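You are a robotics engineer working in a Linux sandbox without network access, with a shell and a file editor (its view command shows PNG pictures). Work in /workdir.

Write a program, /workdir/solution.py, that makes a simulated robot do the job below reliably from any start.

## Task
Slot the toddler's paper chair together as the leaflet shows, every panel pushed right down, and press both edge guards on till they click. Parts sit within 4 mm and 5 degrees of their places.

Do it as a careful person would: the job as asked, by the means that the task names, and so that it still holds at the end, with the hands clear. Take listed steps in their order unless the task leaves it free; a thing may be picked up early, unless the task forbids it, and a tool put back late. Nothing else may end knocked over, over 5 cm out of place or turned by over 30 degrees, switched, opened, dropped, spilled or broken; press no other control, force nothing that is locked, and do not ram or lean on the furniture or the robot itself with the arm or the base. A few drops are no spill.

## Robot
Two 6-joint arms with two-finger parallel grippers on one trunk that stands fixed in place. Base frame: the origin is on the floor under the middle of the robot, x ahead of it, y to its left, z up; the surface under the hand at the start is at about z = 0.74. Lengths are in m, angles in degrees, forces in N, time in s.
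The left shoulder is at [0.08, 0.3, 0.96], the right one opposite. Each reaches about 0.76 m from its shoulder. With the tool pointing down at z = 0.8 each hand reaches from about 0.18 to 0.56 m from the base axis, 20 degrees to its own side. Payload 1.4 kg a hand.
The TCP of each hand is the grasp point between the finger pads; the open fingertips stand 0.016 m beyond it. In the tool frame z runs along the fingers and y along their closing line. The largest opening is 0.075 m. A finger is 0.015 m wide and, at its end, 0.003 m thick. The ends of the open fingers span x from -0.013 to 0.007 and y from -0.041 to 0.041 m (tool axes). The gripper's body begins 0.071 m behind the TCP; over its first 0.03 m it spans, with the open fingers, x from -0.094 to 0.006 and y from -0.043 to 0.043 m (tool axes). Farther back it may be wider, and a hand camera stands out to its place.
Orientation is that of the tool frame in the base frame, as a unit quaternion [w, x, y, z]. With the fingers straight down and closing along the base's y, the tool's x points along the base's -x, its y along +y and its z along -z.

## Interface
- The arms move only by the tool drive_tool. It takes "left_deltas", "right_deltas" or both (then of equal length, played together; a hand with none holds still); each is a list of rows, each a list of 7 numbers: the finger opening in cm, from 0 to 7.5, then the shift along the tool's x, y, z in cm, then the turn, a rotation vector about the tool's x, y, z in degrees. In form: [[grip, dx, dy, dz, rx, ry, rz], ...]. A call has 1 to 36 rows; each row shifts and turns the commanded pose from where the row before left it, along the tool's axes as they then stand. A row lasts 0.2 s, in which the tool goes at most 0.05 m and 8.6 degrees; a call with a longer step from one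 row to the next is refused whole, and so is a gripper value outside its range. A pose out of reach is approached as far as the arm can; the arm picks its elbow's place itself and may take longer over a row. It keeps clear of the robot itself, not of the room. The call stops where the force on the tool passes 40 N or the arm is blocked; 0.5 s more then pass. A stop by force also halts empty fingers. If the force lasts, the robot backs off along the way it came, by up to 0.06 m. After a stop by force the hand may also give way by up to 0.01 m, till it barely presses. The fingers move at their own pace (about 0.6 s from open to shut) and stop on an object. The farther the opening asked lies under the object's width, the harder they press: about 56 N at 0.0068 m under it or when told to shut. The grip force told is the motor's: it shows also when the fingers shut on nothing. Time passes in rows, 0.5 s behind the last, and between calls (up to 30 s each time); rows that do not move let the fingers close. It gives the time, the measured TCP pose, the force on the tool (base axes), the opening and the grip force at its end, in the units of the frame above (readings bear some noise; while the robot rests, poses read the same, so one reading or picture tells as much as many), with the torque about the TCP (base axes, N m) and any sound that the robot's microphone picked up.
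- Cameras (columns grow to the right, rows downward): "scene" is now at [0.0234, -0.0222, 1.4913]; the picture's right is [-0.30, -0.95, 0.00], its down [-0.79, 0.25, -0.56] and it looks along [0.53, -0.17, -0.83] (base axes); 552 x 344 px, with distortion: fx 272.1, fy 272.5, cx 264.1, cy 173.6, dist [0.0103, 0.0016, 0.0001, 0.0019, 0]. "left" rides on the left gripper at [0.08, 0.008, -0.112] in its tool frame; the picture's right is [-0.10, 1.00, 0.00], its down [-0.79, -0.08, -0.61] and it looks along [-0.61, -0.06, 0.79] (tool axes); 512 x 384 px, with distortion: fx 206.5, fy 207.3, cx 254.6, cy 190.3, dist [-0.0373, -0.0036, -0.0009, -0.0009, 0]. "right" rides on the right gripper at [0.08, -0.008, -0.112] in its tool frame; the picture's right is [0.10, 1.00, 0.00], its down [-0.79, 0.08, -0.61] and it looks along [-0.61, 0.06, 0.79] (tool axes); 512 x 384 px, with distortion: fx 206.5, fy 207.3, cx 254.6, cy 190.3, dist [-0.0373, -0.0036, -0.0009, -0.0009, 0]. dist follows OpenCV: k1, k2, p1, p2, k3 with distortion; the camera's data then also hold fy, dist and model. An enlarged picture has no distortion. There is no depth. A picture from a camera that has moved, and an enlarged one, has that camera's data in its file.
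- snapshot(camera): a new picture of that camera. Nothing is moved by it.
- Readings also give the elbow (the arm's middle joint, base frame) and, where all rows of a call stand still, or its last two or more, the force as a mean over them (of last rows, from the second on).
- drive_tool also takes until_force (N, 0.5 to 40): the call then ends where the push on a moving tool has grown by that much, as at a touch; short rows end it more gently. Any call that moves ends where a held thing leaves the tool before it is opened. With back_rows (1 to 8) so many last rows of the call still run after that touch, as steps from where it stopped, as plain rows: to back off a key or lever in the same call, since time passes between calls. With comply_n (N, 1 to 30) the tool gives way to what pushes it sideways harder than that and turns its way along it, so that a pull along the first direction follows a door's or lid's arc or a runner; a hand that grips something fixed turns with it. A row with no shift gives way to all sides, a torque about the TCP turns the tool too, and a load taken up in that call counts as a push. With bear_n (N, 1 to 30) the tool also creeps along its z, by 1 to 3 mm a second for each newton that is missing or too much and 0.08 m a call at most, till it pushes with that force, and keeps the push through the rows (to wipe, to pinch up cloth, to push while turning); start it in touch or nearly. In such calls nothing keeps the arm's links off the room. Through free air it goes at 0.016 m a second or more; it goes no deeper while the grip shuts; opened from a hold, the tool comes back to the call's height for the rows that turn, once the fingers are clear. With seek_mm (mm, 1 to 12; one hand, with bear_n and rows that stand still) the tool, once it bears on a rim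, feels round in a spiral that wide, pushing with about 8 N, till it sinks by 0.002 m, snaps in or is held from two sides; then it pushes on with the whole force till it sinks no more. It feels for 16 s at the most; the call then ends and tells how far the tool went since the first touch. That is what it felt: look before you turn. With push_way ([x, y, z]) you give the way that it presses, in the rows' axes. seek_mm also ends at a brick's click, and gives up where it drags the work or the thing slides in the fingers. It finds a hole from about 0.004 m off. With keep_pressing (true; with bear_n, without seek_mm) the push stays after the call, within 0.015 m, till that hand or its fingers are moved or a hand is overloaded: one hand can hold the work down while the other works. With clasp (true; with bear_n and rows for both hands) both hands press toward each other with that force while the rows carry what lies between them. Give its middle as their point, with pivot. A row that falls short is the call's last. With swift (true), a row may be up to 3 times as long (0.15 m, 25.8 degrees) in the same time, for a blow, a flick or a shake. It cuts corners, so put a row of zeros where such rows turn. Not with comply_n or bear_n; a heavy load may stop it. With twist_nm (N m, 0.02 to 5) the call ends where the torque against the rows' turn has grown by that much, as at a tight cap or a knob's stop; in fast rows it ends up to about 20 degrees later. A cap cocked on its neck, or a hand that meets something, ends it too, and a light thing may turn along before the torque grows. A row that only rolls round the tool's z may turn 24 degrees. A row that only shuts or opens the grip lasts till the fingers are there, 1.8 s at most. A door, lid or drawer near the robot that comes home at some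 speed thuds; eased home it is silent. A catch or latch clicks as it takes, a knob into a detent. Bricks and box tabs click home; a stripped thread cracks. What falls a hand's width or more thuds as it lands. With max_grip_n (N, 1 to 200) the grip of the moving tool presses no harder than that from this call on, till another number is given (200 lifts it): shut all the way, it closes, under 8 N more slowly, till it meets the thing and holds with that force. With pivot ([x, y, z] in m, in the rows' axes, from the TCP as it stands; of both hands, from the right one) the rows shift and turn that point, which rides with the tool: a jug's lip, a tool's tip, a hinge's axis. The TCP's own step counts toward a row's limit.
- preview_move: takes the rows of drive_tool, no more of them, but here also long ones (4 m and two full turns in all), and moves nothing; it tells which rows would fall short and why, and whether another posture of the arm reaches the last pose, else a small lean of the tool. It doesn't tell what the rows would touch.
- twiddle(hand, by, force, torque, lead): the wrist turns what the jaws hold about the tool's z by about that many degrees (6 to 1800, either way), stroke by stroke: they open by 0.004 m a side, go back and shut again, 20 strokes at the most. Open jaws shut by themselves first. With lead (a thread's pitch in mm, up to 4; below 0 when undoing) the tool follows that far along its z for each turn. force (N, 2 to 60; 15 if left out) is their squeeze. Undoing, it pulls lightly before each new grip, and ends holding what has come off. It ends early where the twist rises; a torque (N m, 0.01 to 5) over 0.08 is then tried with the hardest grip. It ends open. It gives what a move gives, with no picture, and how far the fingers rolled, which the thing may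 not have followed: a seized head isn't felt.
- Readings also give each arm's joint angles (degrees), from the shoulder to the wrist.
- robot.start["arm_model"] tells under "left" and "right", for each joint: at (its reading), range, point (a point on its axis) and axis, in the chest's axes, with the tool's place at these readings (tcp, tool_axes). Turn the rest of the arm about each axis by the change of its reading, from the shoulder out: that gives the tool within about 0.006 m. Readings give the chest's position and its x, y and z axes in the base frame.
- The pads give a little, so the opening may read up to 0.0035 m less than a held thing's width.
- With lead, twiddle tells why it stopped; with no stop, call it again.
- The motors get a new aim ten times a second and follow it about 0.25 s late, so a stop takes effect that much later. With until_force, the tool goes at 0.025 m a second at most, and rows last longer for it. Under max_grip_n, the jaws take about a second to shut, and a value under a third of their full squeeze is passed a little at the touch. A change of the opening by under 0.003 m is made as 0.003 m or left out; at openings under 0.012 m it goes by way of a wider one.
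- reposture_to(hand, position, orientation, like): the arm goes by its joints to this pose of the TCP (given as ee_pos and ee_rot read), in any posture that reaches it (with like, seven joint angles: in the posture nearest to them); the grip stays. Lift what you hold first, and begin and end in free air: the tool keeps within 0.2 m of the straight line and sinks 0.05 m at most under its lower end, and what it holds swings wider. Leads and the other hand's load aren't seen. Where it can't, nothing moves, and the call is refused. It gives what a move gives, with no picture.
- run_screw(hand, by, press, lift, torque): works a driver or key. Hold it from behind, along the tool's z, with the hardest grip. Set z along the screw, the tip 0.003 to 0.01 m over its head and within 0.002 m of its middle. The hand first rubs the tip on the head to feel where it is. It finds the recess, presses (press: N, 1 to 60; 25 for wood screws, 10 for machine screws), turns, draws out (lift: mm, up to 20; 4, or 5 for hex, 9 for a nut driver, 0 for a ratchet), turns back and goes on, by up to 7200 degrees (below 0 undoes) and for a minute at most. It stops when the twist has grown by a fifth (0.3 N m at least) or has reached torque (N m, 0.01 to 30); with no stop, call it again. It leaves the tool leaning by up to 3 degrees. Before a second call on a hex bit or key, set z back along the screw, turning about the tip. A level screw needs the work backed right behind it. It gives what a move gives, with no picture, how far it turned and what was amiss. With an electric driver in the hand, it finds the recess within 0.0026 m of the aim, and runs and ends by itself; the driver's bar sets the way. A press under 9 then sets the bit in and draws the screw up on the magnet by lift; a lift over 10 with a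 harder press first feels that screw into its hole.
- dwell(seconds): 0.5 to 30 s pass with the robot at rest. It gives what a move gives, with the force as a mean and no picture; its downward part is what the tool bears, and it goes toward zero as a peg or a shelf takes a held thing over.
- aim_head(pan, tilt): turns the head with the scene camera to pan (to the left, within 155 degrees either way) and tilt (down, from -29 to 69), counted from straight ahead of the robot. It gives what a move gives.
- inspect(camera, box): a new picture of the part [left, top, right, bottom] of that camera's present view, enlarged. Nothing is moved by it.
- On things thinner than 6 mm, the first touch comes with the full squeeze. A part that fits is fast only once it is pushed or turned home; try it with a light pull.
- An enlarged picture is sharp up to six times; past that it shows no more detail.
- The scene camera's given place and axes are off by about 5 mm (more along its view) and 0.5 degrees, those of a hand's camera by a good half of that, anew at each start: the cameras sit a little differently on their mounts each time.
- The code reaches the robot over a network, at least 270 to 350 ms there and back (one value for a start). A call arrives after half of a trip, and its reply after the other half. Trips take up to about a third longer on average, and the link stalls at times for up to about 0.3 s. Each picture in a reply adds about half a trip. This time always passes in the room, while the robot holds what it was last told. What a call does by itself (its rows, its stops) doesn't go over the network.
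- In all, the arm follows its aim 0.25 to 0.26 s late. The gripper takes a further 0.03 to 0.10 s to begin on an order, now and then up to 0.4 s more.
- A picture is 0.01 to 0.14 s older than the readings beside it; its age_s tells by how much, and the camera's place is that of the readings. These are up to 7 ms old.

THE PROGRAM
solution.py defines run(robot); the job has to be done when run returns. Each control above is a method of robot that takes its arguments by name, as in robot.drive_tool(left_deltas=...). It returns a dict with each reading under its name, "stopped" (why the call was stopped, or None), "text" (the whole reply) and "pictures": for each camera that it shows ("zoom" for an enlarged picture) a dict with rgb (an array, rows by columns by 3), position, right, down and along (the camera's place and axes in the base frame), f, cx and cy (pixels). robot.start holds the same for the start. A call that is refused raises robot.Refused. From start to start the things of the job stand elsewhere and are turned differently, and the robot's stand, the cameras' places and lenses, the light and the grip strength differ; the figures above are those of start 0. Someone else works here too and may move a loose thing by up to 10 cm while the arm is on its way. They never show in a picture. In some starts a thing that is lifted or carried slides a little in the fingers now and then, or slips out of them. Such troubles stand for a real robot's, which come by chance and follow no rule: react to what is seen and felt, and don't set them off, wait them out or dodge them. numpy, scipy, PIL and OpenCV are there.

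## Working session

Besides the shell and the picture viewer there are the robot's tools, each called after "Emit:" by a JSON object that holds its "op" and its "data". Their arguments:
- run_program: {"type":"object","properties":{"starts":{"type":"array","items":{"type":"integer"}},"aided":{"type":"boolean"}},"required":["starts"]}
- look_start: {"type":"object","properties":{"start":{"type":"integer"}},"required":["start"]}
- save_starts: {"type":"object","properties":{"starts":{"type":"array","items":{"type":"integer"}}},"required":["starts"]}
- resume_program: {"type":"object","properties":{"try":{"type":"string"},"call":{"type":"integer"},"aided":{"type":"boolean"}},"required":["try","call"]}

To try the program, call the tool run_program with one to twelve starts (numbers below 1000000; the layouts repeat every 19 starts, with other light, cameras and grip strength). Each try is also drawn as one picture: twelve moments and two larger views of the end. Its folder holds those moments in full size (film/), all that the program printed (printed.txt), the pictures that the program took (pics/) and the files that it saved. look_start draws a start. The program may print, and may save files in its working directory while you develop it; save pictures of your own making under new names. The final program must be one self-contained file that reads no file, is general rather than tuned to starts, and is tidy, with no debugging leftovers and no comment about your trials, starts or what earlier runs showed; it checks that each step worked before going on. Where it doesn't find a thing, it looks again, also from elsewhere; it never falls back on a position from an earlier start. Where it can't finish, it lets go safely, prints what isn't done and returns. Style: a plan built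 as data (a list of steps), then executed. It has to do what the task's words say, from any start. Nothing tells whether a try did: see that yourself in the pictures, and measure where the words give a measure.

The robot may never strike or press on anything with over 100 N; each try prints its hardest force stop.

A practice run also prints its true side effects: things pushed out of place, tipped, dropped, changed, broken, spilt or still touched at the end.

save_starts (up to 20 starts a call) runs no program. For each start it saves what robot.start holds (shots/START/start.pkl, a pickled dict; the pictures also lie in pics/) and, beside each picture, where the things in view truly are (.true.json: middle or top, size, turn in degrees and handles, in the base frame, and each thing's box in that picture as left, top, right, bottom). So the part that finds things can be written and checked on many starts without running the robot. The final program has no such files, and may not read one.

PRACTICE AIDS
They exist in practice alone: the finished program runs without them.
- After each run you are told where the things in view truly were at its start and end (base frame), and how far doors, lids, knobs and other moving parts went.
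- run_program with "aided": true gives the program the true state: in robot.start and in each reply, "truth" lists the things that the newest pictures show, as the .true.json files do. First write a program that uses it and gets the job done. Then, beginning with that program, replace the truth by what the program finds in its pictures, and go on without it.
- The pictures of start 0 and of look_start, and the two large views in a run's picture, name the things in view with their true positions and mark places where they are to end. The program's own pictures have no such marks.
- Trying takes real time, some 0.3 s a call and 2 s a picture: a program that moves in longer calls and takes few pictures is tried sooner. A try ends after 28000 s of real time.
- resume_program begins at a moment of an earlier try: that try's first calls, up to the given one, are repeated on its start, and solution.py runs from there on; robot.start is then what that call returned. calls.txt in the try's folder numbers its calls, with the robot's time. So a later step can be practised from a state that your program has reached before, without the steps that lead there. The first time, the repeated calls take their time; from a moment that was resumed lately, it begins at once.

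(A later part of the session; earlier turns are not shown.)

```bash
cd /workdir/dev; cat src/10_base.py src/20_shapes.py src/30_vision.py
```

```text
"""Slots the toddler's paper chair together and presses its two edge guards on.

Every part is found by fitting its outline to pictures of the head and hand cameras.
The same fit tells where a hand and what it holds truly are, and steers them.
"""
import itertools

import cv2
import numpy as np
from scipy.spatial.transform import Rotation

cv2.setNumThreads(1)

MM = 0.001
DEG = np.pi / 180
X, Y, Z = np.eye(3)


# ---------------------------------------------------------------- poses

def pose(turn=None, at=None):
    """A 4 x 4 pose from a rotation (matrix or vector) and a position."""
    T = np.eye(4)
    if turn is not None:
        turn = np.asarray(turn, float)
        T[:3, :3] = turn if turn.ndim == 2 else cv2.Rodrigues(turn)[0]
    if at is not None:
        T[:3, 3] = at
    return T


def shift(at):
    return pose(None, at)


def inverse(T):
    return pose(T[:3, :3].T, -T[:3, :3].T @ T[:3, 3])


def apply(T, points):
    return np.asarray(points) @ T[:3, :3].T + T[:3, 3]


def turn_of(T):
    return Rotation.from_matrix(T[:3, :3]).as_rotvec()


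def twist(A, B):
    """Shift and turn that lead from pose A to pose B, in the axes of A."""
    D = inverse(A) @ B
    return np.r_[D[:3, 3], turn_of(D)]


def moved(T, step):
    return T @ pose(step[3:], step[:3])


def heading(T):
    return np.arctan2(T[1, 0], T[0, 0])


def unit(v):
    return v / np.maximum(np.linalg.norm(v, axis=-1, keepdims=True), 1e-12)


def spread(shift_mm, turn_deg):
    """Standard deviations of a pose, each given once or per axis."""
    return np.r_[np.broadcast_to(shift_mm, 3) * MM, np.broadcast_to(turn_deg, 3) * DEG]


# ---------------------------------------------------------------- shapes (given in mm)

class Shape:
    """Solid boxes, and short pieces of the edges that a camera may see."""

    def __init__(self, boxes, edges=(), piece=9.0):
        self.boxes = np.array(boxes, float).reshape(-1, 3, 2).transpose(0, 2, 1) * MM
        self.hull = np.array([self.boxes[:, 0].min(0), self.boxes[:, 1].max(0)])
        self.corners = np.array(list(itertools.product(*self.hull.T)))
        random, sizes = np.random.default_rng(0), self.boxes[:, 1] - self.boxes[:, 0]
        which = random.choice(len(sizes), 48, p=sizes.prod(1) / sizes.prod(1).sum())
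        self.inside = self.boxes[which, 0] + sizes[which] * random.uniform(0.1, 0.9, (48, 3))
        lines = [np.linspace(a, b, int((b - a) / 0.018) + 2) for a, b in self.hull.T + [2 * MM, -2 * MM]]
        self.balls = np.array([(*p, 2 * MM) for p in itertools.product(*lines)
                               if any(v in (line[0], line[-1]) for v, line in zip(p, lines))])
        pieces = []
        for a, b, face1, face2 in edges:
            count = max(1, round(np.linalg.norm(b - a) / piece))
            pieces += [(a + (b - a) * (k + 0.5) / count, 0.42 * (b - a) / count, face1, face2) for k in range(count)]
        pieces = np.array(pieces, float).reshape(-1, 4, 3)
        self.middle, self.half, self.faces = pieces[:, 0] * MM, pieces[:, 1] * MM, pieces[:, 2:]


def slotted(x0, x1, z, slots=()):
    """The corners of a level rim; each slot is (middle, width, height of its end)."""
    rim = [(x0, z)]
    for x, width, end in slots:
        rim += [(x - width / 2, z), (x - width / 2, end), (x + width / 2, end), (x + width / 2, z)]
    return rim + [(x1, z)]


def board(top, bottom, middle=0.0, axes=(X, Y, Z), thick=6.0, chamfer=3.0, rims=None):
    """Boxes and edges of a board cut along two rims; rims limits its edges to a range of heights."""
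    along, across, up = axes
    boxes, edges, outline = [], [], []
    cuts = sorted({x for x, _ in top + bottom})
    for a, b in zip(cuts, cuts[1:]):
        low, high = ([z for x, z in rim if x <= a][-1] for rim in (bottom, top))
        ends = [along * a + across * (middle - thick / 2) + up * low, along * b + across * (middle + thick / 2) + up * high]
        boxes.append(np.sort(ends, axis=0).T)
    corners = np.array(top + bottom[::-1], float)
    for before, corner, after in zip(np.roll(corners, 1, 0), corners, np.roll(corners, -1, 0)):
        into, out = unit(corner - before), unit(after - corner)
        convex = into[0] * out[1] < into[1] * out[0]
        outline += [corner - chamfer * into, corner + chamfer * out] if convex and chamfer else [corner]
    points = np.array(outline) @ [along, up] + across * middle
    ways = unit(np.roll(outline, -1, 0) - outline)
    normals = np.c_[-ways[:, 1], ways[:, 0]] @ [along, up]
    side = across * thick / 2
    for k, (a, b) in enumerate(zip(points, np.roll(points, -1, 0))):
        if rims and max(a @ up, b @ up) > rims:
            continue
        edges.append((a - side, a + side, normals[k - 1], normals[k]))
        if np.linalg.norm(b - a) > 4.5:
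            edges += [(a + s * side, b + s * side, normals[k], s * across) for s in (-1, 1)]
    return boxes, edges


def block(x, y, z):
    return board(slotted(*x, z[1]), slotted(*x, z[0]), sum(y) / 2, thick=y[1] - y[0], chamfer=0)


def joined(*pieces, **options):
    return Shape([b for boxes, _ in pieces for b in boxes], [e for _, edges in pieces for e in edges], **options)


SEAT = 154.0
SIDE_Y = 120.0
BAR_X = (-108.5, 41.5)
RIB_Y = (-60.0, 0.0, 60.0)
CHANNEL_X = (-108.5, -58.5, -8.5, 41.5)
SLAT_X = (83.5, 105.5, 127.5)
SLAT_FOOT = (186.0, 240.0, 294.0)
POST_TOP = 344.0
PLATE = 9.0


def frame_shape():
    notch = SEAT - 25
    top = slotted(-148.5, 69.5, SEAT, [(-129.5, 8, notch), (BAR_X[0], 8, SEAT - 45), (-83.5, 16, notch),
                                       (-33.5, 16, notch), (16.5, 16, notch), (BAR_X[1], 8, SEAT - 45),
                                       (62.5, 8, notch)])
    for x0, x1, z, x, foot in zip((69.5, 92.5, 114.5), (92.5, 114.5, 148.5), (214, 268, POST_TOP), SLAT_X, SLAT_FOOT):
        top += slotted(x0, x1, z, [(x, 8, foot)])
    sides = [board(top, slotted(-148.5, 148.5, 0), y) for y in (-SIDE_Y, SIDE_Y)]
    back = board(slotted(-117, 117, BACK_TOP), slotted(-117, 117, 0), BACK_X, (Y, X, Z), chamfer=0)
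    return joined(*sides, back)


def channel_shape():
    foot = slotted(-146, 146, -26.5, [(x, 8, -4.5) for x in range(-120, 121, 60)])
    legs = [board(slotted(-146, 146, 26.5), foot, y, rims=20) for y in (-21, 21)]
    top = block((-146, 146), (-24, 24), (20.5, 26.5))
    upper = [e for e in top[1] if min(e[0][2], e[1][2]) > 26]
    ends = [(np.array([x, y, -23.5]), np.array([x, y, 26.5]), np.sign(x) * X, np.sign(abs(y) - 21) * np.sign(y) * Y)
            for x in (-146, 146) for y in (-24, -18, 18, 24)]
    return joined(*legs, (top[0], upper + ends))


def guard_shape():
    return joined(board(slotted(-6.5, 6.5, 8.5), slotted(-6.5, 6.5, -8.5, [(0, 7, 5.5)]), 0, (Y, X, Z), 36, 0), piece=4.0)


BACK_X, BACK_TOP = 143.5, 260.0
FRAME = frame_shape()
BAR = joined(board(slotted(-146, 146, 45, [(x, 8, 10) for x in RIB_Y]),
                   slotted(-146, 146, -45, [(x, 8, 0) for x in (-SIDE_Y, SIDE_Y)])))
RIB = joined(board(slotted(-108, 108, 35, [(-96, 8, 10), (-50, 16, 10), (0, 16, 10), (50, 16, 10), (96, 8, 10)]),
                   slotted(-108, 108, -35, [(x, 8, 0) for x in (-75, 75)])))
SLAT = joined(board(slotted(-146, 146, 26), slotted(-146, 146, -26, [(x, 8, -10) for x in (-SIDE_Y, SIDE_Y)])))
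CHANNEL = channel_shape()
GUARD = guard_shape()
STAND = joined(block((-155, 155), (-140, 140), (0, PLATE)),
               *(block((x - 8, x + 8), (-135, 135), (PLATE, 25)) for x in (-12, 84)))


class Body:
    """A thing at a pose; on is the body that it is slotted into, or the hand that holds it."""

    def __init__(self, name, shape, T, colour="brown", on=None):
        self.name, self.shape, self.T, self.colour, self.on = name, shape, T, colour, on

    def corners(self):
        return apply(self.T, self.shape.corners)


# ---------------------------------------------------------------- fitting outlines to pictures

DIRECTIONS = 12
COLOURS = {  # log red / green, log green / blue, and how far each may be off
    "brown": (0.17, 0.28, 0.11, 0.14), "red": (0.58, 0.62, 0.22, 0.3), "yellow": (0.2, 1.0, 0.18, 0.35),
    "green": (-0.5, 0.37, 0.2, 0.2), "grey": (0.0, -0.03, 0.07, 0.1), "table": (-0.12, 0.07, 0.08, 0.1)}


def camera_pose(picture):
    axes = np.array([picture["right"], picture["down"], picture["along"]]).T
    return pose(Rotation.from_matrix(axes).as_matrix(), picture["position"])


class View:
    """An undistorted picture, its camera's pose and the bodies that may hide something in it."""

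    def __init__(self, picture, T, covers=()):
        self.T, self.covers = T, list(covers)
        self.f, self.centre = picture["f"], np.array([picture["cx"], picture["cy"]])
        self.rgb = picture["rgb"]
        if "dist" in picture:
            lens = np.array([[self.f, 0, picture["cx"]], [0, picture["fy"], picture["cy"]], [0, 0, 1]])
            even = lens.copy()
            even[1, 1] = self.f
            self.rgb = cv2.undistort(self.rgb, lens, np.array(picture["dist"]), None, even)
        self.size = np.array(self.rgb.shape[1::-1])
        self.tones = cv2.GaussianBlur(np.log(self.rgb.astype(np.float32) + 12), (0, 0), 0.8)
        self.maps = {}

    def project(self, points):
        local = (points - self.T[:3, 3]) @ self.T[:3, :3]
        return self.f * local[..., :2] / np.maximum(local[..., 2:], 0.01) + self.centre

    def on_level(self, pixels, z):
        rays = np.c_[(np.reshape(pixels, (-1, 2)) - self.centre) / self.f, np.ones(np.size(pixels) // 2)] @ self.T[:3, :3].T
        return self.T[:3, 3] + rays * (z - self.T[2, 3]) / rays[:, 2:]

    def box_round(self, points, most):
        """The part of the picture that shows these points, enlarged at most so many times."""
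        pixels = self.project(points)
        half = self.size / 2 * np.clip(((np.ptp(pixels, axis=0) + 12) / self.size).max(), 1 / most, 1)
        middle = ((pixels.max(0) + pixels.min(0)) / 2).clip(half, self.size - half)
        return np.r_[middle - half, middle + half].astype(int).tolist()

    def holds(self, pixels, margin=3):
        return ((pixels > margin) & (pixels < self.size - 1 - margin)).all(-1)

    def colour_map(self, colour):
        if colour not in self.maps:
            warm, pale, warm_off, pale_off = COLOURS[colour]
            r, g, b = cv2.split(self.tones)
            self.maps[colour] = np.exp(-0.5 * (((r - g - warm) / warm_off) ** 2 + ((g - b - pale) / pale_off) ** 2) ** 2)
        return self.maps[colour]

    def at(self, layer, points):
        pixels = np.clip(self.project(points) + 0.5, 0, self.size - 1).astype(int)
        return layer[pixels[..., 1], pixels[..., 0]]

    def colour_at(self, colour, points):
        return self.at(self.colour_map(colour), points)

    def edge_maps(self, blur):
        """For each direction, how strongly the picture shows an edge that runs that way."""
        if 0 not in self.maps:
            gx, gy = (cv2.Sobel(self.tones, cv2.CV_32F, *d, scale=1 / 8) for d in ((1, 0), (0, 1)))
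            layers = []
            for angle in np.arange(DIRECTIONS) * np.pi / DIRECTIONS:
                c, s = np.cos(angle), np.sin(angle)
                line = cv2.warpAffine(np.outer(np.arange(9) == 4, np.ones(9)).astype(np.float32),
                                      cv2.getRotationMatrix2D((4, 4), -angle / DEG, 1), (9, 9))
                step = cv2.filter2D(cv2.addWeighted(gy, c, gx, -s, 0), -1, line / line.sum())
                step = np.sqrt(cv2.transform(step * step, np.ones((1, 3))))
                layers.append(step * step / (step * step + 0.04 ** 2))
            layers = np.array(layers)
            self.maps[0] = layers - 0.7 * layers.mean(0)
        if blur not in self.maps:
            self.maps[blur] = np.array([np.pad(cv2.GaussianBlur(m, (0, 0), blur)[1:-1, 1:-1], 1) for m in self.maps[0]])
        return self.maps[blur]

    def profiles(self, pixels, halves, reach):
        """Edge strength across each piece of edge, in half pixels from -reach to reach."""
        normals = unit(halves) @ [[0, 1], [-1, 0]]
        steps = np.arange(-reach - 1.5, reach + 1.6, 0.5)
        grid = (pixels[:, None, None] + normals[:, None, None] * steps[:, None, None]
                + halves[:, None, None] * np.linspace(-1, 1, 7)[:, None])
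        grid = grid.reshape(len(pixels), -1, 2).astype(np.float32)
        strips = cv2.remap(self.tones, grid, None, cv2.INTER_LINEAR, borderMode=cv2.BORDER_REPLICATE)
        strips = strips.reshape(len(pixels), len(steps), 7, 3)
        tone = np.concatenate([strips.mean(2), 1.5 * strips[..., 0].std(2)[..., None]], axis=2)
        return normals, np.linalg.norm(tone[:, 4:] - tone[:, :-4], axis=2) / 2


class Freedom:
    """Bodies and cameras that may have moved together, about a pivot pose, by about sigma."""

    def __init__(self, members, pivot, sigma):
        self.members, self.pivot, self.sigma = list(members), pose(turn_of(pivot), pivot[:3, 3]), sigma
        self.gone = np.zeros(6)

    def move(self, step):
        motion = moved(self.pivot, step) @ inverse(self.pivot)
        for member in self.members:
            member.T = motion @ member.T
        self.pivot = moved(self.pivot, step)
        self.gone += step

    def sign(self, body, view):
        return (body in self.members) - (view in self.members)


def hidden(points, eye, bodies):
    """Which points have a box of one of the bodies between them and the eye."""
    result = np.zeros(len(points), bool)

    def crosses(start, ray, length, boxes):
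        near, far = np.full((len(start), len(boxes)), 4 * MM), length[:, None]
        for k in range(3):
            a, b = ((boxes[:, end, k] - start[:, k, None]) / ray[:, k, None] for end in (0, 1))
            near, far = np.maximum(near, np.minimum(a, b)), np.minimum(far, np.maximum(a, b))
        return (near < far).any(1)

    for body in bodies:
        local = inverse(body.T)
        start = apply(local, points)
        ray = apply(local, eye) - start
        length = np.linalg.norm(ray, axis=1)
        ray = ray / length[:, None] + 1e-9
        near = np.flatnonzero(~result & crosses(start, ray, length, body.shape.hull[None]))
        result[near] = crosses(start[near], ray[near], length[near], body.shape.boxes + [[0.2 * MM], [-0.2 * MM]])
    return result


def seen_edges(view, body, bodies, margin=3):
    """Indices of the body's pieces of edge that the view should show."""
    shape, eye = body.shape, view.T[:3, 3]
    points = apply(body.T, shape.middle)
    pixels = view.project(points)
    toward = unit(apply(inverse(body.T), eye) - shape.middle)
    facing = (shape.faces * toward[:, None]).sum(2).max(1) > 0.02
    ahead = (points - eye) @ view.T[:3, 2] > 0.03
    long = np.linalg.norm(view.project(apply(body.T, shape.middle + shape.half)) - pixels, axis=1) > 0.7
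    index = np.flatnonzero(facing & ahead & long & view.holds(pixels, margin))
    return index[~hidden(points[index], eye, list(bodies) + view.covers)]


def edge_score(view, points, angles, blur):
    """Mean edge strength under candidate sets of points (candidates, points, 3)."""
    pixels = np.clip(view.project(points) + 0.5, 0, view.size - 1).astype(int)
    layer = np.round(angles * DIRECTIONS / np.pi).astype(int) % DIRECTIONS
    return view.edge_maps(blur)[layer, pixels[..., 1], pixels[..., 0]].mean(-1)


def search(freedom, views, bodies, others=(), tries=1500):
    """Moves one freedom to where its edges best meet those of the pictures, within about 3 sigma."""
    random = np.random.default_rng(0)
    groups = []
    for view in views:
        parts = [(freedom.sign(b, view), b, seen_edges(view, b, [*bodies, *others]))
                 for b in bodies if freedom.sign(b, view)]
        if sum(len(index) for *_, index in parts) < 12:
            continue
        points = np.vstack([apply(b.T, b.shape.middle[index]) for _, b, index in parts])
        tips = np.vstack([apply(b.T, (b.shape.middle + b.shape.half)[index]) for _, b, index in parts])
        way = view.project(tips) - view.project(points)
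        angles = np.arctan2(way[:, 1], way[:, 0]) % np.pi
        alike = np.cos(2 * (angles[:, None] - angles[None, ::4])) > 0.8
        rarity = 1 / np.sqrt(1 + alike.sum(1))
        pick = random.choice(len(points), min(220, len(points)), replace=False, p=rarity / rarity.sum())
        groups.append((view, parts[0][0], apply(inverse(freedom.pivot), points[pick]), angles[pick]))
    if not groups:
        return

    def score(steps, blur):
        turns = Rotation.from_rotvec(steps[:, 3:]).as_matrix()
        total = -0.004 * (((steps + freedom.gone) / freedom.sigma) ** 2).sum(1)
        for view, sign, points, angles in groups:
            if sign > 0:
                points = points @ turns.transpose(0, 2, 1) + steps[:, None, :3]
            else:
                points = (points - steps[:, None, :3]) @ turns
            total += edge_score(view, apply(freedom.pivot, points), angles, blur) * min(1, len(angles) / 120)
        return total

    steps = random.normal(size=(tries, 6)) * freedom.sigma - freedom.gone
    steps[0] = 0
    for blur, keep, scatter in ((4, 60, 0.4), (4, 40, 0.25), (2, 25, 0.15), (2, 15, 0.08), (1, 8, 0.04)):
        best = steps[np.argsort(-score(steps, blur))[:keep]]
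        children = best[random.integers(keep, size=tries // 3)]
        mixed = (best[random.integers(keep, size=len(children))] - best[random.integers(keep, size=len(children))])
        steps = np.vstack([best, children + random.normal(size=children.shape) * freedom.sigma * scatter * 0.5
                           + mixed * random.random((len(children), 1)) * 0.6])
    freedom.move(steps[score(steps, 1).argmax()])


def refine(freedoms, views, bodies, others=(), reaches=(5, 4, 3, 2, 2, 2)):
    """Least squares on the nearest edges. Returns the freedoms' covariances."""
    sigma = np.concatenate([f.sigma for f in freedoms])
    everything = [*bodies, *others]
    for k, reach in enumerate(reaches):
        if k in (0, 3):
            seen = [(view, body, seen_edges(view, body, everything)) for view in views for body in bodies
                    if any(f.sign(body, view) for f in freedoms)]
        normal = np.diag(sigma ** -2.0)
        right = -np.concatenate([f.gone for f in freedoms]) / sigma ** 2
        for view, body, index in seen:
            if not len(index):
                continue
            points, normals, offsets, weights = edge_offsets(view, body, index, reach)
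            local = (points - view.T[:3, 3]) @ view.T[:3, :3]
            slope = np.c_[normals, -(normals * local[:, :2]).sum(1) / local[:, 2]] * view.f / local[:, 2:]
            slope = slope @ view.T[:3, :3].T
            rows = np.hstack([f.sign(body, view) * np.hstack([slope @ f.pivot[:3, :3], np.cross(
                points - f.pivot[:3, 3], slope) @ f.pivot[:3, :3]]) for f in freedoms])
            weights = weights / (1 + (offsets / (0.35 * reach)) ** 2) / 1.2 ** 2
            normal += rows.T @ (rows * weights[:, None])
            right += rows.T @ (offsets * weights)
        step = np.linalg.solve(normal, right)
        for k, freedom in enumerate(freedoms):
            freedom.move(step[6 * k:6 * k + 6])
    return np.sqrt(np.diag(np.linalg.inv(normal))).reshape(-1, 6)


def edge_offsets(view, body, index, reach):
    """For pieces of edge: where they are, their normals in the picture, how far off the picture's edge is, its weight."""
    points = apply(body.T, body.shape.middle[index])
    pixels = view.project(points)
    halves = view.project(apply(body.T, (body.shape.middle + body.shape.half)[index])) - pixels
    normals, strength = view.profiles(pixels, halves, reach)
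    before, here, after = strength[:, :-2], strength[:, 1:-1], strength[:, 2:]
    steps = np.arange(-reach, reach + 0.1, 0.5)
    clear = here ** 2 / (here ** 2 + 0.04 ** 2) * ((here > before) & (here >= after) & (here > 0.015))
    rows, best = np.arange(len(index)), (clear * np.sqrt(here) * np.exp(-(steps / reach) ** 2)).argmax(1)
    before, here, after = before[rows, best], here[rows, best], after[rows, best]
    offsets = steps[best] + 0.25 * (after - before) / np.maximum(2 * here - before - after, 1e-6) * (clear[rows, best] > 0)
    return points, normals, offsets, clear[rows, best]


def agreement(views, bodies, others):
    """The share of the bodies' visible edges that the pictures show in their place, and their number."""
    hits = []
    for view, body in itertools.product(views, bodies):
        index = seen_edges(view, body, [body, *(b for b in others if b is not body)])
        if len(index):
            _, _, offsets, weights = edge_offsets(view, body, index, 3)
            hits += list((abs(offsets) < 1.1) & (weights > 0.25))
    return (np.mean(hits) if hits else 0.0), len(hits)


def sweep(view, bodies, xs, ys, yaws, others=(), count=4, plain=None):
    """The best distinct poses of the first body, with the rest riding on it, among upright ones on a grid.

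    plain gives points on it that should all look equally bright.
    """
    home = [b.T for b in bodies]
    rides = [inverse(home[0]) @ T for T in home]
    places = np.array(list(itertools.product(xs, ys, [home[0][2, 3]])))
    middle = places.mean(0)
    random, scores = np.random.default_rng(0), []
    for yaw in yaws:
        for body, ride in zip(bodies, rides):
            body.T = pose(Z * yaw, middle) @ ride
        seen = [(b, seen_edges(view, b, bodies, margin=-1000)) for b in bodies]
        points = np.vstack([apply(b.T, b.shape.middle[index]) for b, index in seen])
        way = view.project(np.vstack([apply(b.T, (b.shape.middle + b.shape.half)[index]) for b, index in seen]))
        way -= view.project(points)
        pick = random.permutation(len(points))[:160]
        offsets = (places - middle)[:, None]
        colour = np.mean([view.colour_at(b.colour, apply(b.T, b.shape.inside[:max(8, 48 // len(bodies))]) + offsets).mean(1)
                          for b in bodies], axis=0)
        score, likely = 0.3 * colour, colour > 0.5 * colour.max()
        score[likely] += edge_score(view, points[pick] + offsets[likely], np.arctan2(*way[pick].T[::-1]), 2)
        if plain is not None:
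            score[likely] -= view.at(view.tones[..., 1], apply(bodies[0].T, plain) + offsets[likely]).std(1)
        scores.append(score)
    for body, T in zip(bodies, home):
        body.T = T
    found = []
    for k in np.argsort(-np.ravel(scores))[:4000]:
        T = pose(Z * yaws[k // len(places)], places[k % len(places)])
        inside = apply(T, bodies[0].shape.inside)[None]
        distinct = all((abs(twist(T, other)[[0, 1, 5]]) > [0.06, 0.018, 0.15]).any() for other in found)
        if distinct and clearance(inside, np.zeros(inside.shape[1]), others)[0] > 0:
            found.append(T)
            if len(found) == count:
                break
    return found
```

```bash
cd /workdir/dev; cat src/40_arm.py src/50_hand.py
```

```text
# ---------------------------------------------------------------- arms

UPPER_ARM, FOREARM, WRIST = 0.264, 0.2523, 0.074
SHOULDER_OUT, ELBOW_BEND = 0.02, 13.76 * DEG
WRIST_TO_TCP = np.array([0.044, 0.0, 0.166])
JOINTS = [0, 1, 3, 4, 5, 6]
FINGER = [(15, 5, -9, 3), (5, 6, -16, 5), (-5, 6, -26, 8), (-15, 6, -35, 12), (-25, 6, -45, 15),
          (-35, 6, -55, 19), (-45, 7, -68, 23), (-55, 8, -90, 26), (-66, 8, -96, 26)]  # z, x, x, thickness


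def hand_balls(opening):
    """Balls (x, y, z, radius) that fill the gripper; the fingers' come first."""
    balls = []
    for z, front, back, thick in FINGER:
        r = thick / 2
        for x in np.linspace(back + r, front - r, int((front - back) / max(thick, 9)) + 2):
            balls += [(x, s * (opening / MM / 2 + r), min(z, 15 - r), r) for s in (-1, 1)]
    balls += [(x, y, -83, 13) for x in (-83, -64, -44, -24, -5) for y in (-32, -11, 11, 32)]
    balls += [(-44, 0, z, 33) for z in (-115, -140, -166)] + [(-85, 0, -103, 16)]
    balls += [(x, 0, -119, 11) for x in (5, 25, 45, 65)] + [(86, 0, -115, 20)]
    return np.array(balls) * MM


def hand_shape(opening):
    """The gripper as boxes, a little too large, to tell what it hides."""
    boxes = [((-100, 9), (-47, 47), (-97, -68)), ((-80, -10), (-34, 34), (-200, -97))]
    for (z0, *_), (z1, front, back, thick) in zip(FINGER, FINGER[1:]):
        half = opening / MM / 2
        boxes += [((back - 1, front + 1), sorted((s * (half - 1), s * (half + thick + 1))), (z1, z0 + 2)) for s in (-1, 1)]
    return Shape(boxes)


CAMERA_BOOM = Shape([((-10, 72), (-14, 14), (-127, -111)), ((70, 103), (-22, 22), (-132, -98))])
LINKS = [Shape([((-half, length / MM + 0.8 * half), (-half, half), (-half, half))])
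         for length, half in ((UPPER_ARM, 62), (FOREARM, 48), (WRIST, 54))]


class Arm:
    """Kinematics of one arm, for many poses at once."""

    def __init__(self, start, side):
        model = start["arm_model"][side]
        self.side, self.sign = side, 1 if side == "left" else -1
        points = np.array(model["point"]) @ np.array(start["chest axes"]) + start["chest position"]
        self.base = np.r_[points[0, :2], points[1, 2]]
        self.limits = np.array(model["range"])[JOINTS] * DEG

    def forward(self, q):
        """Tool poses, and the places of shoulder, elbow, wrist and hand joints."""
        q = np.atleast_2d(q)
        swing, tip = -self.sign * q[:, :1], q[:, 1:4].sum(1, keepdims=True)
        out = np.cos(swing) * X + np.sin(swing) * Y
        across = np.cross(Z, out)

        def way(angle):
            return np.sin(angle) * out + np.cos(angle) * Z

        shoulder = self.base + SHOULDER_OUT * out
        elbow = shoulder + UPPER_ARM * way(q[:, 1:2])
        wrist = elbow + FOREARM * way(q[:, 1:2] + q[:, 2:3] - ELBOW_BEND)
        hand = wrist + WRIST * way(tip)
        lean, roll = self.sign * (q[:, 4:5] - np.pi / 2), -self.sign * q[:, 5:]
        z = np.cos(lean) * way(tip) + np.sin(lean) * across
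        plain = np.cross(across, way(tip))
        x = np.cos(roll) * plain + np.sin(roll) * np.cross(z, plain)
        T = np.tile(np.eye(4), (len(q), 1, 1))
        T[:, :3, :3] = np.stack([x, np.cross(z, x), z], axis=2)
        T[:, :3, 3] = hand + T[:, :3, :3] @ WRIST_TO_TCP
        return T, np.stack([shoulder, elbow, wrist, hand], axis=1)

    def solve(self, T):
        """Joint angles for tool poses, and the room left to the nearest limit (degrees, or mm of reach)."""
        T = np.reshape(T, (-1, 4, 4))
        x, z = T[:, :3, 0], T[:, :3, 2]
        hand = T[:, :3, 3] - T[:, :3, :3] @ WRIST_TO_TCP - self.base
        out = unit(hand * [1, 1, 0])
        across = np.cross(Z, out)
        tip = np.arctan2((z * out).sum(1), z[:, 2]) % (2 * np.pi)
        link = np.sin(tip)[:, None] * out + np.cos(tip)[:, None] * Z
        plain = np.cross(across, link)
        wrist = hand - WRIST * link - SHOULDER_OUT * out
        reach = np.linalg.norm(wrist, axis=1)
        bend = np.arccos(np.clip((reach ** 2 - UPPER_ARM ** 2 - FOREARM ** 2) / (2 * UPPER_ARM * FOREARM), -1, 1))
        lift = (np.arctan2((wrist * out).sum(1), wrist[:, 2])
                - np.arctan2(FOREARM * np.sin(bend), UPPER_ARM + FOREARM * np.cos(bend)))
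        q = np.c_[-self.sign * np.arctan2(out[:, 1], out[:, 0]), lift, bend + ELBOW_BEND, tip - lift - bend - ELBOW_BEND,
                  np.pi / 2 + self.sign * np.arcsin(np.clip((z * across).sum(1), -1, 1)),
                  -self.sign * np.arctan2((x * np.cross(z, plain)).sum(1), (x * plain).sum(1))]
        room = np.minimum(q - self.limits[:, 0], self.limits[:, 1] - q) / DEG - [0, 0, 0, 0, 8, 0]
        return q, np.minimum(room.min(1), (UPPER_ARM + FOREARM - reach) / MM / 2)

    def slopes(self, q):
        """How the tool shifts and turns, in its own axes, with each joint."""
        poses = self.forward(q + np.vstack([np.zeros(6), 1e-4 * np.eye(6)]))[0]
        return np.array([twist(poses[0], T) for T in poses[1:]]).T / 1e-4

    def link_balls(self, joints):
        """Balls along the links, from the places of the joints."""
        rows = [(0, 0.0, 60), (0, 0.35, 50), (0, 0.7, 55), (1, 0.0, 65), (1, 0.25, 50), (1, 0.5, 40), (1, 0.75, 38),
                (2, 0.0, 42), (2, 0.6, 48)]
        return (np.stack([joints[:, k] * (1 - s) + joints[:, k + 1] * s for k, s, _ in rows], axis=1),
                np.array([r for *_, r in rows]) * MM)

    def link_bodies(self, q):
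        """The links as boxes, to tell what they hide."""
        joints = self.forward(q)[1][0]
        across = unit(np.cross(Z, joints[0] - self.base))
        return [Body("link", link, pose(np.c_[unit(b - a), across, np.cross(unit(b - a), across)], a))
                for a, b, link in zip(joints, joints[1:], LINKS)]


def clearance(centres, radii, bodies, far=0.04):
    """For each set of balls (sets, balls, 3): its least distance from the bodies, up to far."""
    least = np.full(len(centres), far)
    low, high = centres.min((0, 1)) - radii.max() - far, centres.max((0, 1)) + radii.max() + far
    for body in bodies:
        corners = body.corners()
        if (corners.min(0) > high).any() or (corners.max(0) < low).any():
            continue
        local = apply(inverse(body.T), centres)
        hull = body.shape.hull
        sets, balls = np.nonzero((np.maximum(hull[0] - local, local - hull[1]).max(2) < radii + far))
        if len(sets):
            near = local[sets, balls][:, None]
            outside = np.maximum(body.shape.boxes[:, 0] - near, near - body.shape.boxes[:, 1])
            apart = np.linalg.norm(outside.clip(0), axis=2) + outside.max(2).clip(None, 0)
            np.minimum.at(least, sets, apart.min(1) - radii[balls])
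    return least


def carried(T, balls):
    """Where balls that ride on the tool are at each of its poses."""
    return balls[:, :3] @ T[:, :3, :3].transpose(0, 2, 1) + T[:, None, :3, 3]


DOWNWARD = np.array([[-1.0, 0, 0], [0, 1, 0], [0, 0, -1]])


def top_grip(at, tilt, spin=0.0):
    """A tool pose in a part's axes: fingers down and closing along y, tipped toward x, spun about the vertical."""
    return pose(Z * spin, at) @ pose(-Y * tilt) @ pose(DOWNWARD)


# ---------------------------------------------------------------- hands

PARKED = np.array([-65.0, 10, 85, 70, 90, 0]) * DEG
ROW_SHIFT, ROW_TURN = 0.046, 8.0 * DEG


class Trouble(Exception):
    """A step did not go as it should."""


class Offsets:
    """Learns from pictures how the true joints and tool differ from their readings."""

    TOOL = spread(3, 0.4)

    def __init__(self, arm):
        self.arm, self.seen = arm, []
        self.postures, self.weights, self.tool = np.zeros((0, 6)), np.zeros((0, 6)), np.eye(4)

    def likeness(self, q, ages):
        apart = ((q[:, None] - self.postures) ** 2).sum(2)
        return DEG ** 2 * (2.0 ** 2 + 0.7 ** 2 * np.exp(-apart / 1.5) + 0.25 ** 2 * np.exp(-apart / 0.3 - ages / 2))

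    def joints(self, q):
        q = np.atleast_2d(q)
        return self.likeness(q, np.arange(len(self.postures))[::-1]) @ self.weights

    def true(self, q):
        """True tool poses and joint places at joint readings."""
        T, joints = self.arm.forward(q + self.joints(q))
        return T @ self.tool, joints

    def reading(self, T):
        """The joint readings at which the tool truly has these poses, and the room left to the limits."""
        true, room = self.arm.solve(T @ inverse(self.tool))
        q = true - self.joints(true - self.joints(true))
        return q, np.minimum(room, self.arm.solve(self.arm.forward(q)[0])[1])

    def learn(self, q, T, sigma):
        self.seen = self.seen[-39:] + [(q, T, sigma, self.arm.slopes(q))]
        postures, poses, sigmas, slopes = (np.array(column) for column in zip(*self.seen))
        count = len(postures)
        self.postures, self.weights, self.tool = postures, np.zeros((count, 6)), np.eye(4)
        alike = self.likeness(postures, abs(np.arange(count)[:, None] - np.arange(count)))
        rows = slopes.reshape(-1, 6)
        gram = (rows @ rows.T * np.kron(alike, np.ones((6, 6))) + np.kron(np.ones((count, count)), np.diag(self.TOOL ** 2)))
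        noise, pull = np.hypot(sigmas, spread(0.3, 0.08)).ravel() ** 2, np.zeros((count, 6))
        for _ in range(3):
            guess = self.arm.forward(postures + alike @ self.weights)[0] @ self.tool
            left = np.ravel([twist(A, B) for A, B in zip(guess, poses)]) - noise * pull.ravel()
            pull += np.linalg.solve(gram + np.diag(noise), left).reshape(count, 6)
            self.weights = np.einsum("nij,ni->nj", slopes, pull)
            self.tool = moved(np.eye(4), self.TOOL ** 2 * pull.sum(0))


class Hand:
    def __init__(self, cell, side):
        self.cell, self.side, self.arm = cell, side, Arm(cell.reading, side)
        self.offsets = Offsets(self.arm)
        self.command, self.opening = self.read(), min(0.075, self.tells("opening"))
        self.load, self.hold = None, None
        picture = cell.reading["pictures"][side]
        self.camera = View(picture, inverse(self.command) @ camera_pose(picture))

    def tells(self, name):
        return self.cell.reading[f"{self.side}_{name}"]

    def read(self):
        w, *v = self.tells("ee_rot")
        return pose(Rotation.from_quat([*v, w]).as_matrix(), self.tells("ee_pos"))

    def joints(self):
        return self.arm.solve(self.read())[0][0]

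    def where(self):
        return self.offsets.true(self.joints())[0][0]

    def take(self, part, hold):
        self.load, self.hold, part.on = part, hold, self
        part.T = self.where() @ hold

    def bodies(self, q=None):
        """Gripper, camera and links at these joint readings, or where they are now."""
        q = self.joints() if q is None else q
        T = self.offsets.true(q)[0][0]
        return [Body("hand", hand_shape(self.tells("opening")), T), Body("camera", CAMERA_BOOM, T),
                *self.arm.link_bodies(q + self.offsets.joints(q))]

    # ------------------------------------------------------------ moving

    def rows(self, postures):
        """Rows that lead the command through these joint readings, none of them too long."""
        rows = []
        for T in self.arm.forward(postures)[0]:
            for count in range(int(max(np.linalg.norm(twist(self.command, T).reshape(2, 3), axis=1)
                                       / [0.049, 8.5 * DEG])) + 1, 0, -1):
                step = twist(self.command, T) / count
                self.command = moved(self.command, step)
                rows.append([self.opening * 100, *(step[:3] * 100).tolist(), *(step[3:] / DEG).tolist()])
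        return rows

    def play(self, postures, **options):
        """Moves through joint readings. Returns why the move was stopped, if it was."""
        rows = self.rows(postures)
        for first in range(0, len(rows), 36):
            reply = self.cell.call("drive_tool", **{self.side + "_deltas": rows[first:first + 36]}, **options)
            if reply["stopped"] or "now the measured" in reply["text"]:
                self.command = self.read()
                return reply["stopped"] or "out of reach"
        return None

    def aim(self):
        return self.arm.solve(self.command)[0][0]

    def grip(self, opening, **options):
        self.opening = float(opening)
        self.play(self.aim(), **options)
        return self.tells("opening")

    def straight(self, T, speed=0.1, **options):
        """Takes the tool along a line to a true pose."""
        start = self.offsets.true(self.aim())[0][0]
        way = twist(start, T)
        count = int(max(np.linalg.norm(way[:3]) / speed * 5, np.linalg.norm(way[3:]) / ROW_TURN * 1.5)) + 1
        postures, room = self.offsets.reading(np.array([moved(start, way * k / count) for k in range(1, count + 1)]))
        if room.min() < -1:
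            raise Trouble(f"the {self.side} arm cannot reach there")
        return self.play(postures, **options)

    def settle(self, T, within=1.0 * MM):
        """Makes up for the joints' friction till the readings put the tool at a true pose."""
        goal = self.offsets.reading(T)[0][0]
        for _ in range(4):
            off = twist(self.where(), T)
            if np.linalg.norm(off * [1, 1, 0.5, 0.1, 0.1, 0.1]) < within:
                break
            self.play(self.aim() + goal - self.joints())

    def paced(self, corners):
        """Joint readings along a path, one per row, slow at its ends."""
        fine = np.vstack([np.linspace(a, b, 40) for a, b in zip(corners, corners[1:])])
        T = self.arm.forward(fine)[0]
        turns = Rotation.from_matrix(T[:-1, :3, :3].transpose(0, 2, 1) @ T[1:, :3, :3]).magnitude()
        rows = np.max([np.linalg.norm(np.diff(T[:, :3, 3], axis=0), axis=1) / ROW_SHIFT, turns / ROW_TURN,
                       abs(np.diff(fine, axis=0)).max(1) / (10 * DEG)], axis=0)
        gone = np.r_[0, np.cumsum(rows)]
        steps = np.r_[0.5, np.ones(int(gone[-1])), 0.5]
        marks = np.cumsum(steps) * gone[-1] / steps.sum()
        return np.array([np.interp(marks, gone, joint) for joint in fine.T]).T

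    def travel(self, goal, opening=None):
        """Goes round everything to joint readings or to a true pose."""
        goal = goal if goal.ndim == 1 else self.offsets.reading(goal)[0][0]
        self.opening = self.opening if opening is None else opening
        stopped = self.play(self.paced(self.route(self.aim(), goal)))
        if stopped:
            raise Trouble(f"the {self.side} arm was stopped on its way: {stopped}")

    def park(self):
        if abs(self.aim() - PARKED).max() > 0.1:
            self.travel(PARKED)

    # ------------------------------------------------------------ keeping clear

    def room(self, q, obstacles, balls):
        """How far links, and balls that ride on the tool, keep from the obstacles at these joint readings."""
        T, joints = self.offsets.true(q)
        links, radii = self.arm.link_balls(joints)
        riding = carried(T, balls)
        own = np.linalg.norm(riding[:, ::3, None] - links[:, None, :7], axis=3) - balls[::3, 3, None] - radii[:7]
        return np.min([clearance(riding, balls[:, 3], obstacles), clearance(links, radii, obstacles),
                       own.min((1, 2)) + 0.01], axis=0)

    def ease(self, *stations):
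        """For candidate tool poses at several stations, each given with an opening and its obstacles:
        the least room to limits (degrees) and obstacles (mm). The fingertips may come closer."""
        least = np.full(len(stations[0][0]), 15.0)
        for poses, opening, obstacles in stations:
            q, room = self.offsets.reading(poses)
            least, balls = np.minimum(least, room), hand_balls(opening)
            balls[balls[:, 2] > -0.03, 3] -= 8 * MM
            hopeful = np.flatnonzero(least > -3)
            for some in np.array_split(hopeful, len(hopeful) // 100 + 1) if len(hopeful) else ():
                least[some] = np.minimum(least[some], self.room(q[some], obstacles, balls) / MM)
        return least

    def route(self, start, goal):
        """Corners of a clear path between two joint readings, found by two trees that grow toward each other."""
        obstacles = self.cell.obstacles(self)
        balls = hand_balls(max(self.opening, self.tells("opening")))
        if self.load:
            riding = self.load.shape.balls
            balls = np.vstack([balls, np.c_[apply(self.hold, riding[:, :3]), riding[:, 3]]])
        ends = np.array([start, goal])
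        at_ends = self.room(ends, obstacles, balls) - 2 * MM
        random = np.random.default_rng(0)

        def reached(a, b):
            """The last clear posture on the way from a to b."""
            q = np.linspace(a, b, int(np.linalg.norm((b - a) * [1, 1, 1, 0.7, 0.6, 0.4]) / 0.04) + 2)
            needed = (at_ends + 0.03 * np.linalg.norm(q[:, None] - ends, axis=2)).min(1).clip(None, 0.03)
            for first in range(0, len(q), 10):
                blocked = self.room(q[first:first + 10], obstacles, balls) < needed[first:first + 10]
                if blocked.any():
                    return q[max(0, first + blocked.argmax() - 1)]
            return b

        def grow(tree, toward):
            path = min(tree, key=lambda p: np.linalg.norm(p[-1] - toward))
            end = reached(path[-1], toward)
            if end is toward or np.linalg.norm(end - path[-1]) > 0.05:
                path = path + [end]
                tree.append(path)
            return path

        trees, target = [[[start]], [[goal]]], goal
        for turn in range(600):
            near = grow(trees[turn % 2], target)
            far = grow(trees[1 - turn % 2], near[-1])
            if far[-1] is near[-1]:
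                break
            target = ends[random.integers(2)] + (goal - start) * random.uniform(-0.4, 0.4) + [0, -0.15, -0.1, 0.1, 0, 0]
            target += random.normal(size=6) * min(0.7, 0.15 + turn / 150)
            target = target.clip(*(self.arm.limits + np.outer([5, 5, 22, 5, 15, 5], [DEG, 0]) - [0, 6 * DEG]).T)
        else:
            raise Trouble(f"the {self.side} arm finds no clear way")
        path = (near + far[::-1])[::-1 if turn % 2 else 1]
        path = [start] + [b for a, b in zip(path, path[1:]) if b is not a]
        for _ in range(8 * (len(path) > 2)):
            first, last = np.sort(random.choice(len(path) - 1, 2, replace=False))
            a, b = (path[k] + (path[k + 1] - path[k]) * s for k, s in zip((first, last), random.uniform(-0.5, 1.5, 2).clip(0, 1)))
            if reached(a, b) is b:
                path = path[:first + 1] + [a, b] + path[last + 1:]
        return path
```

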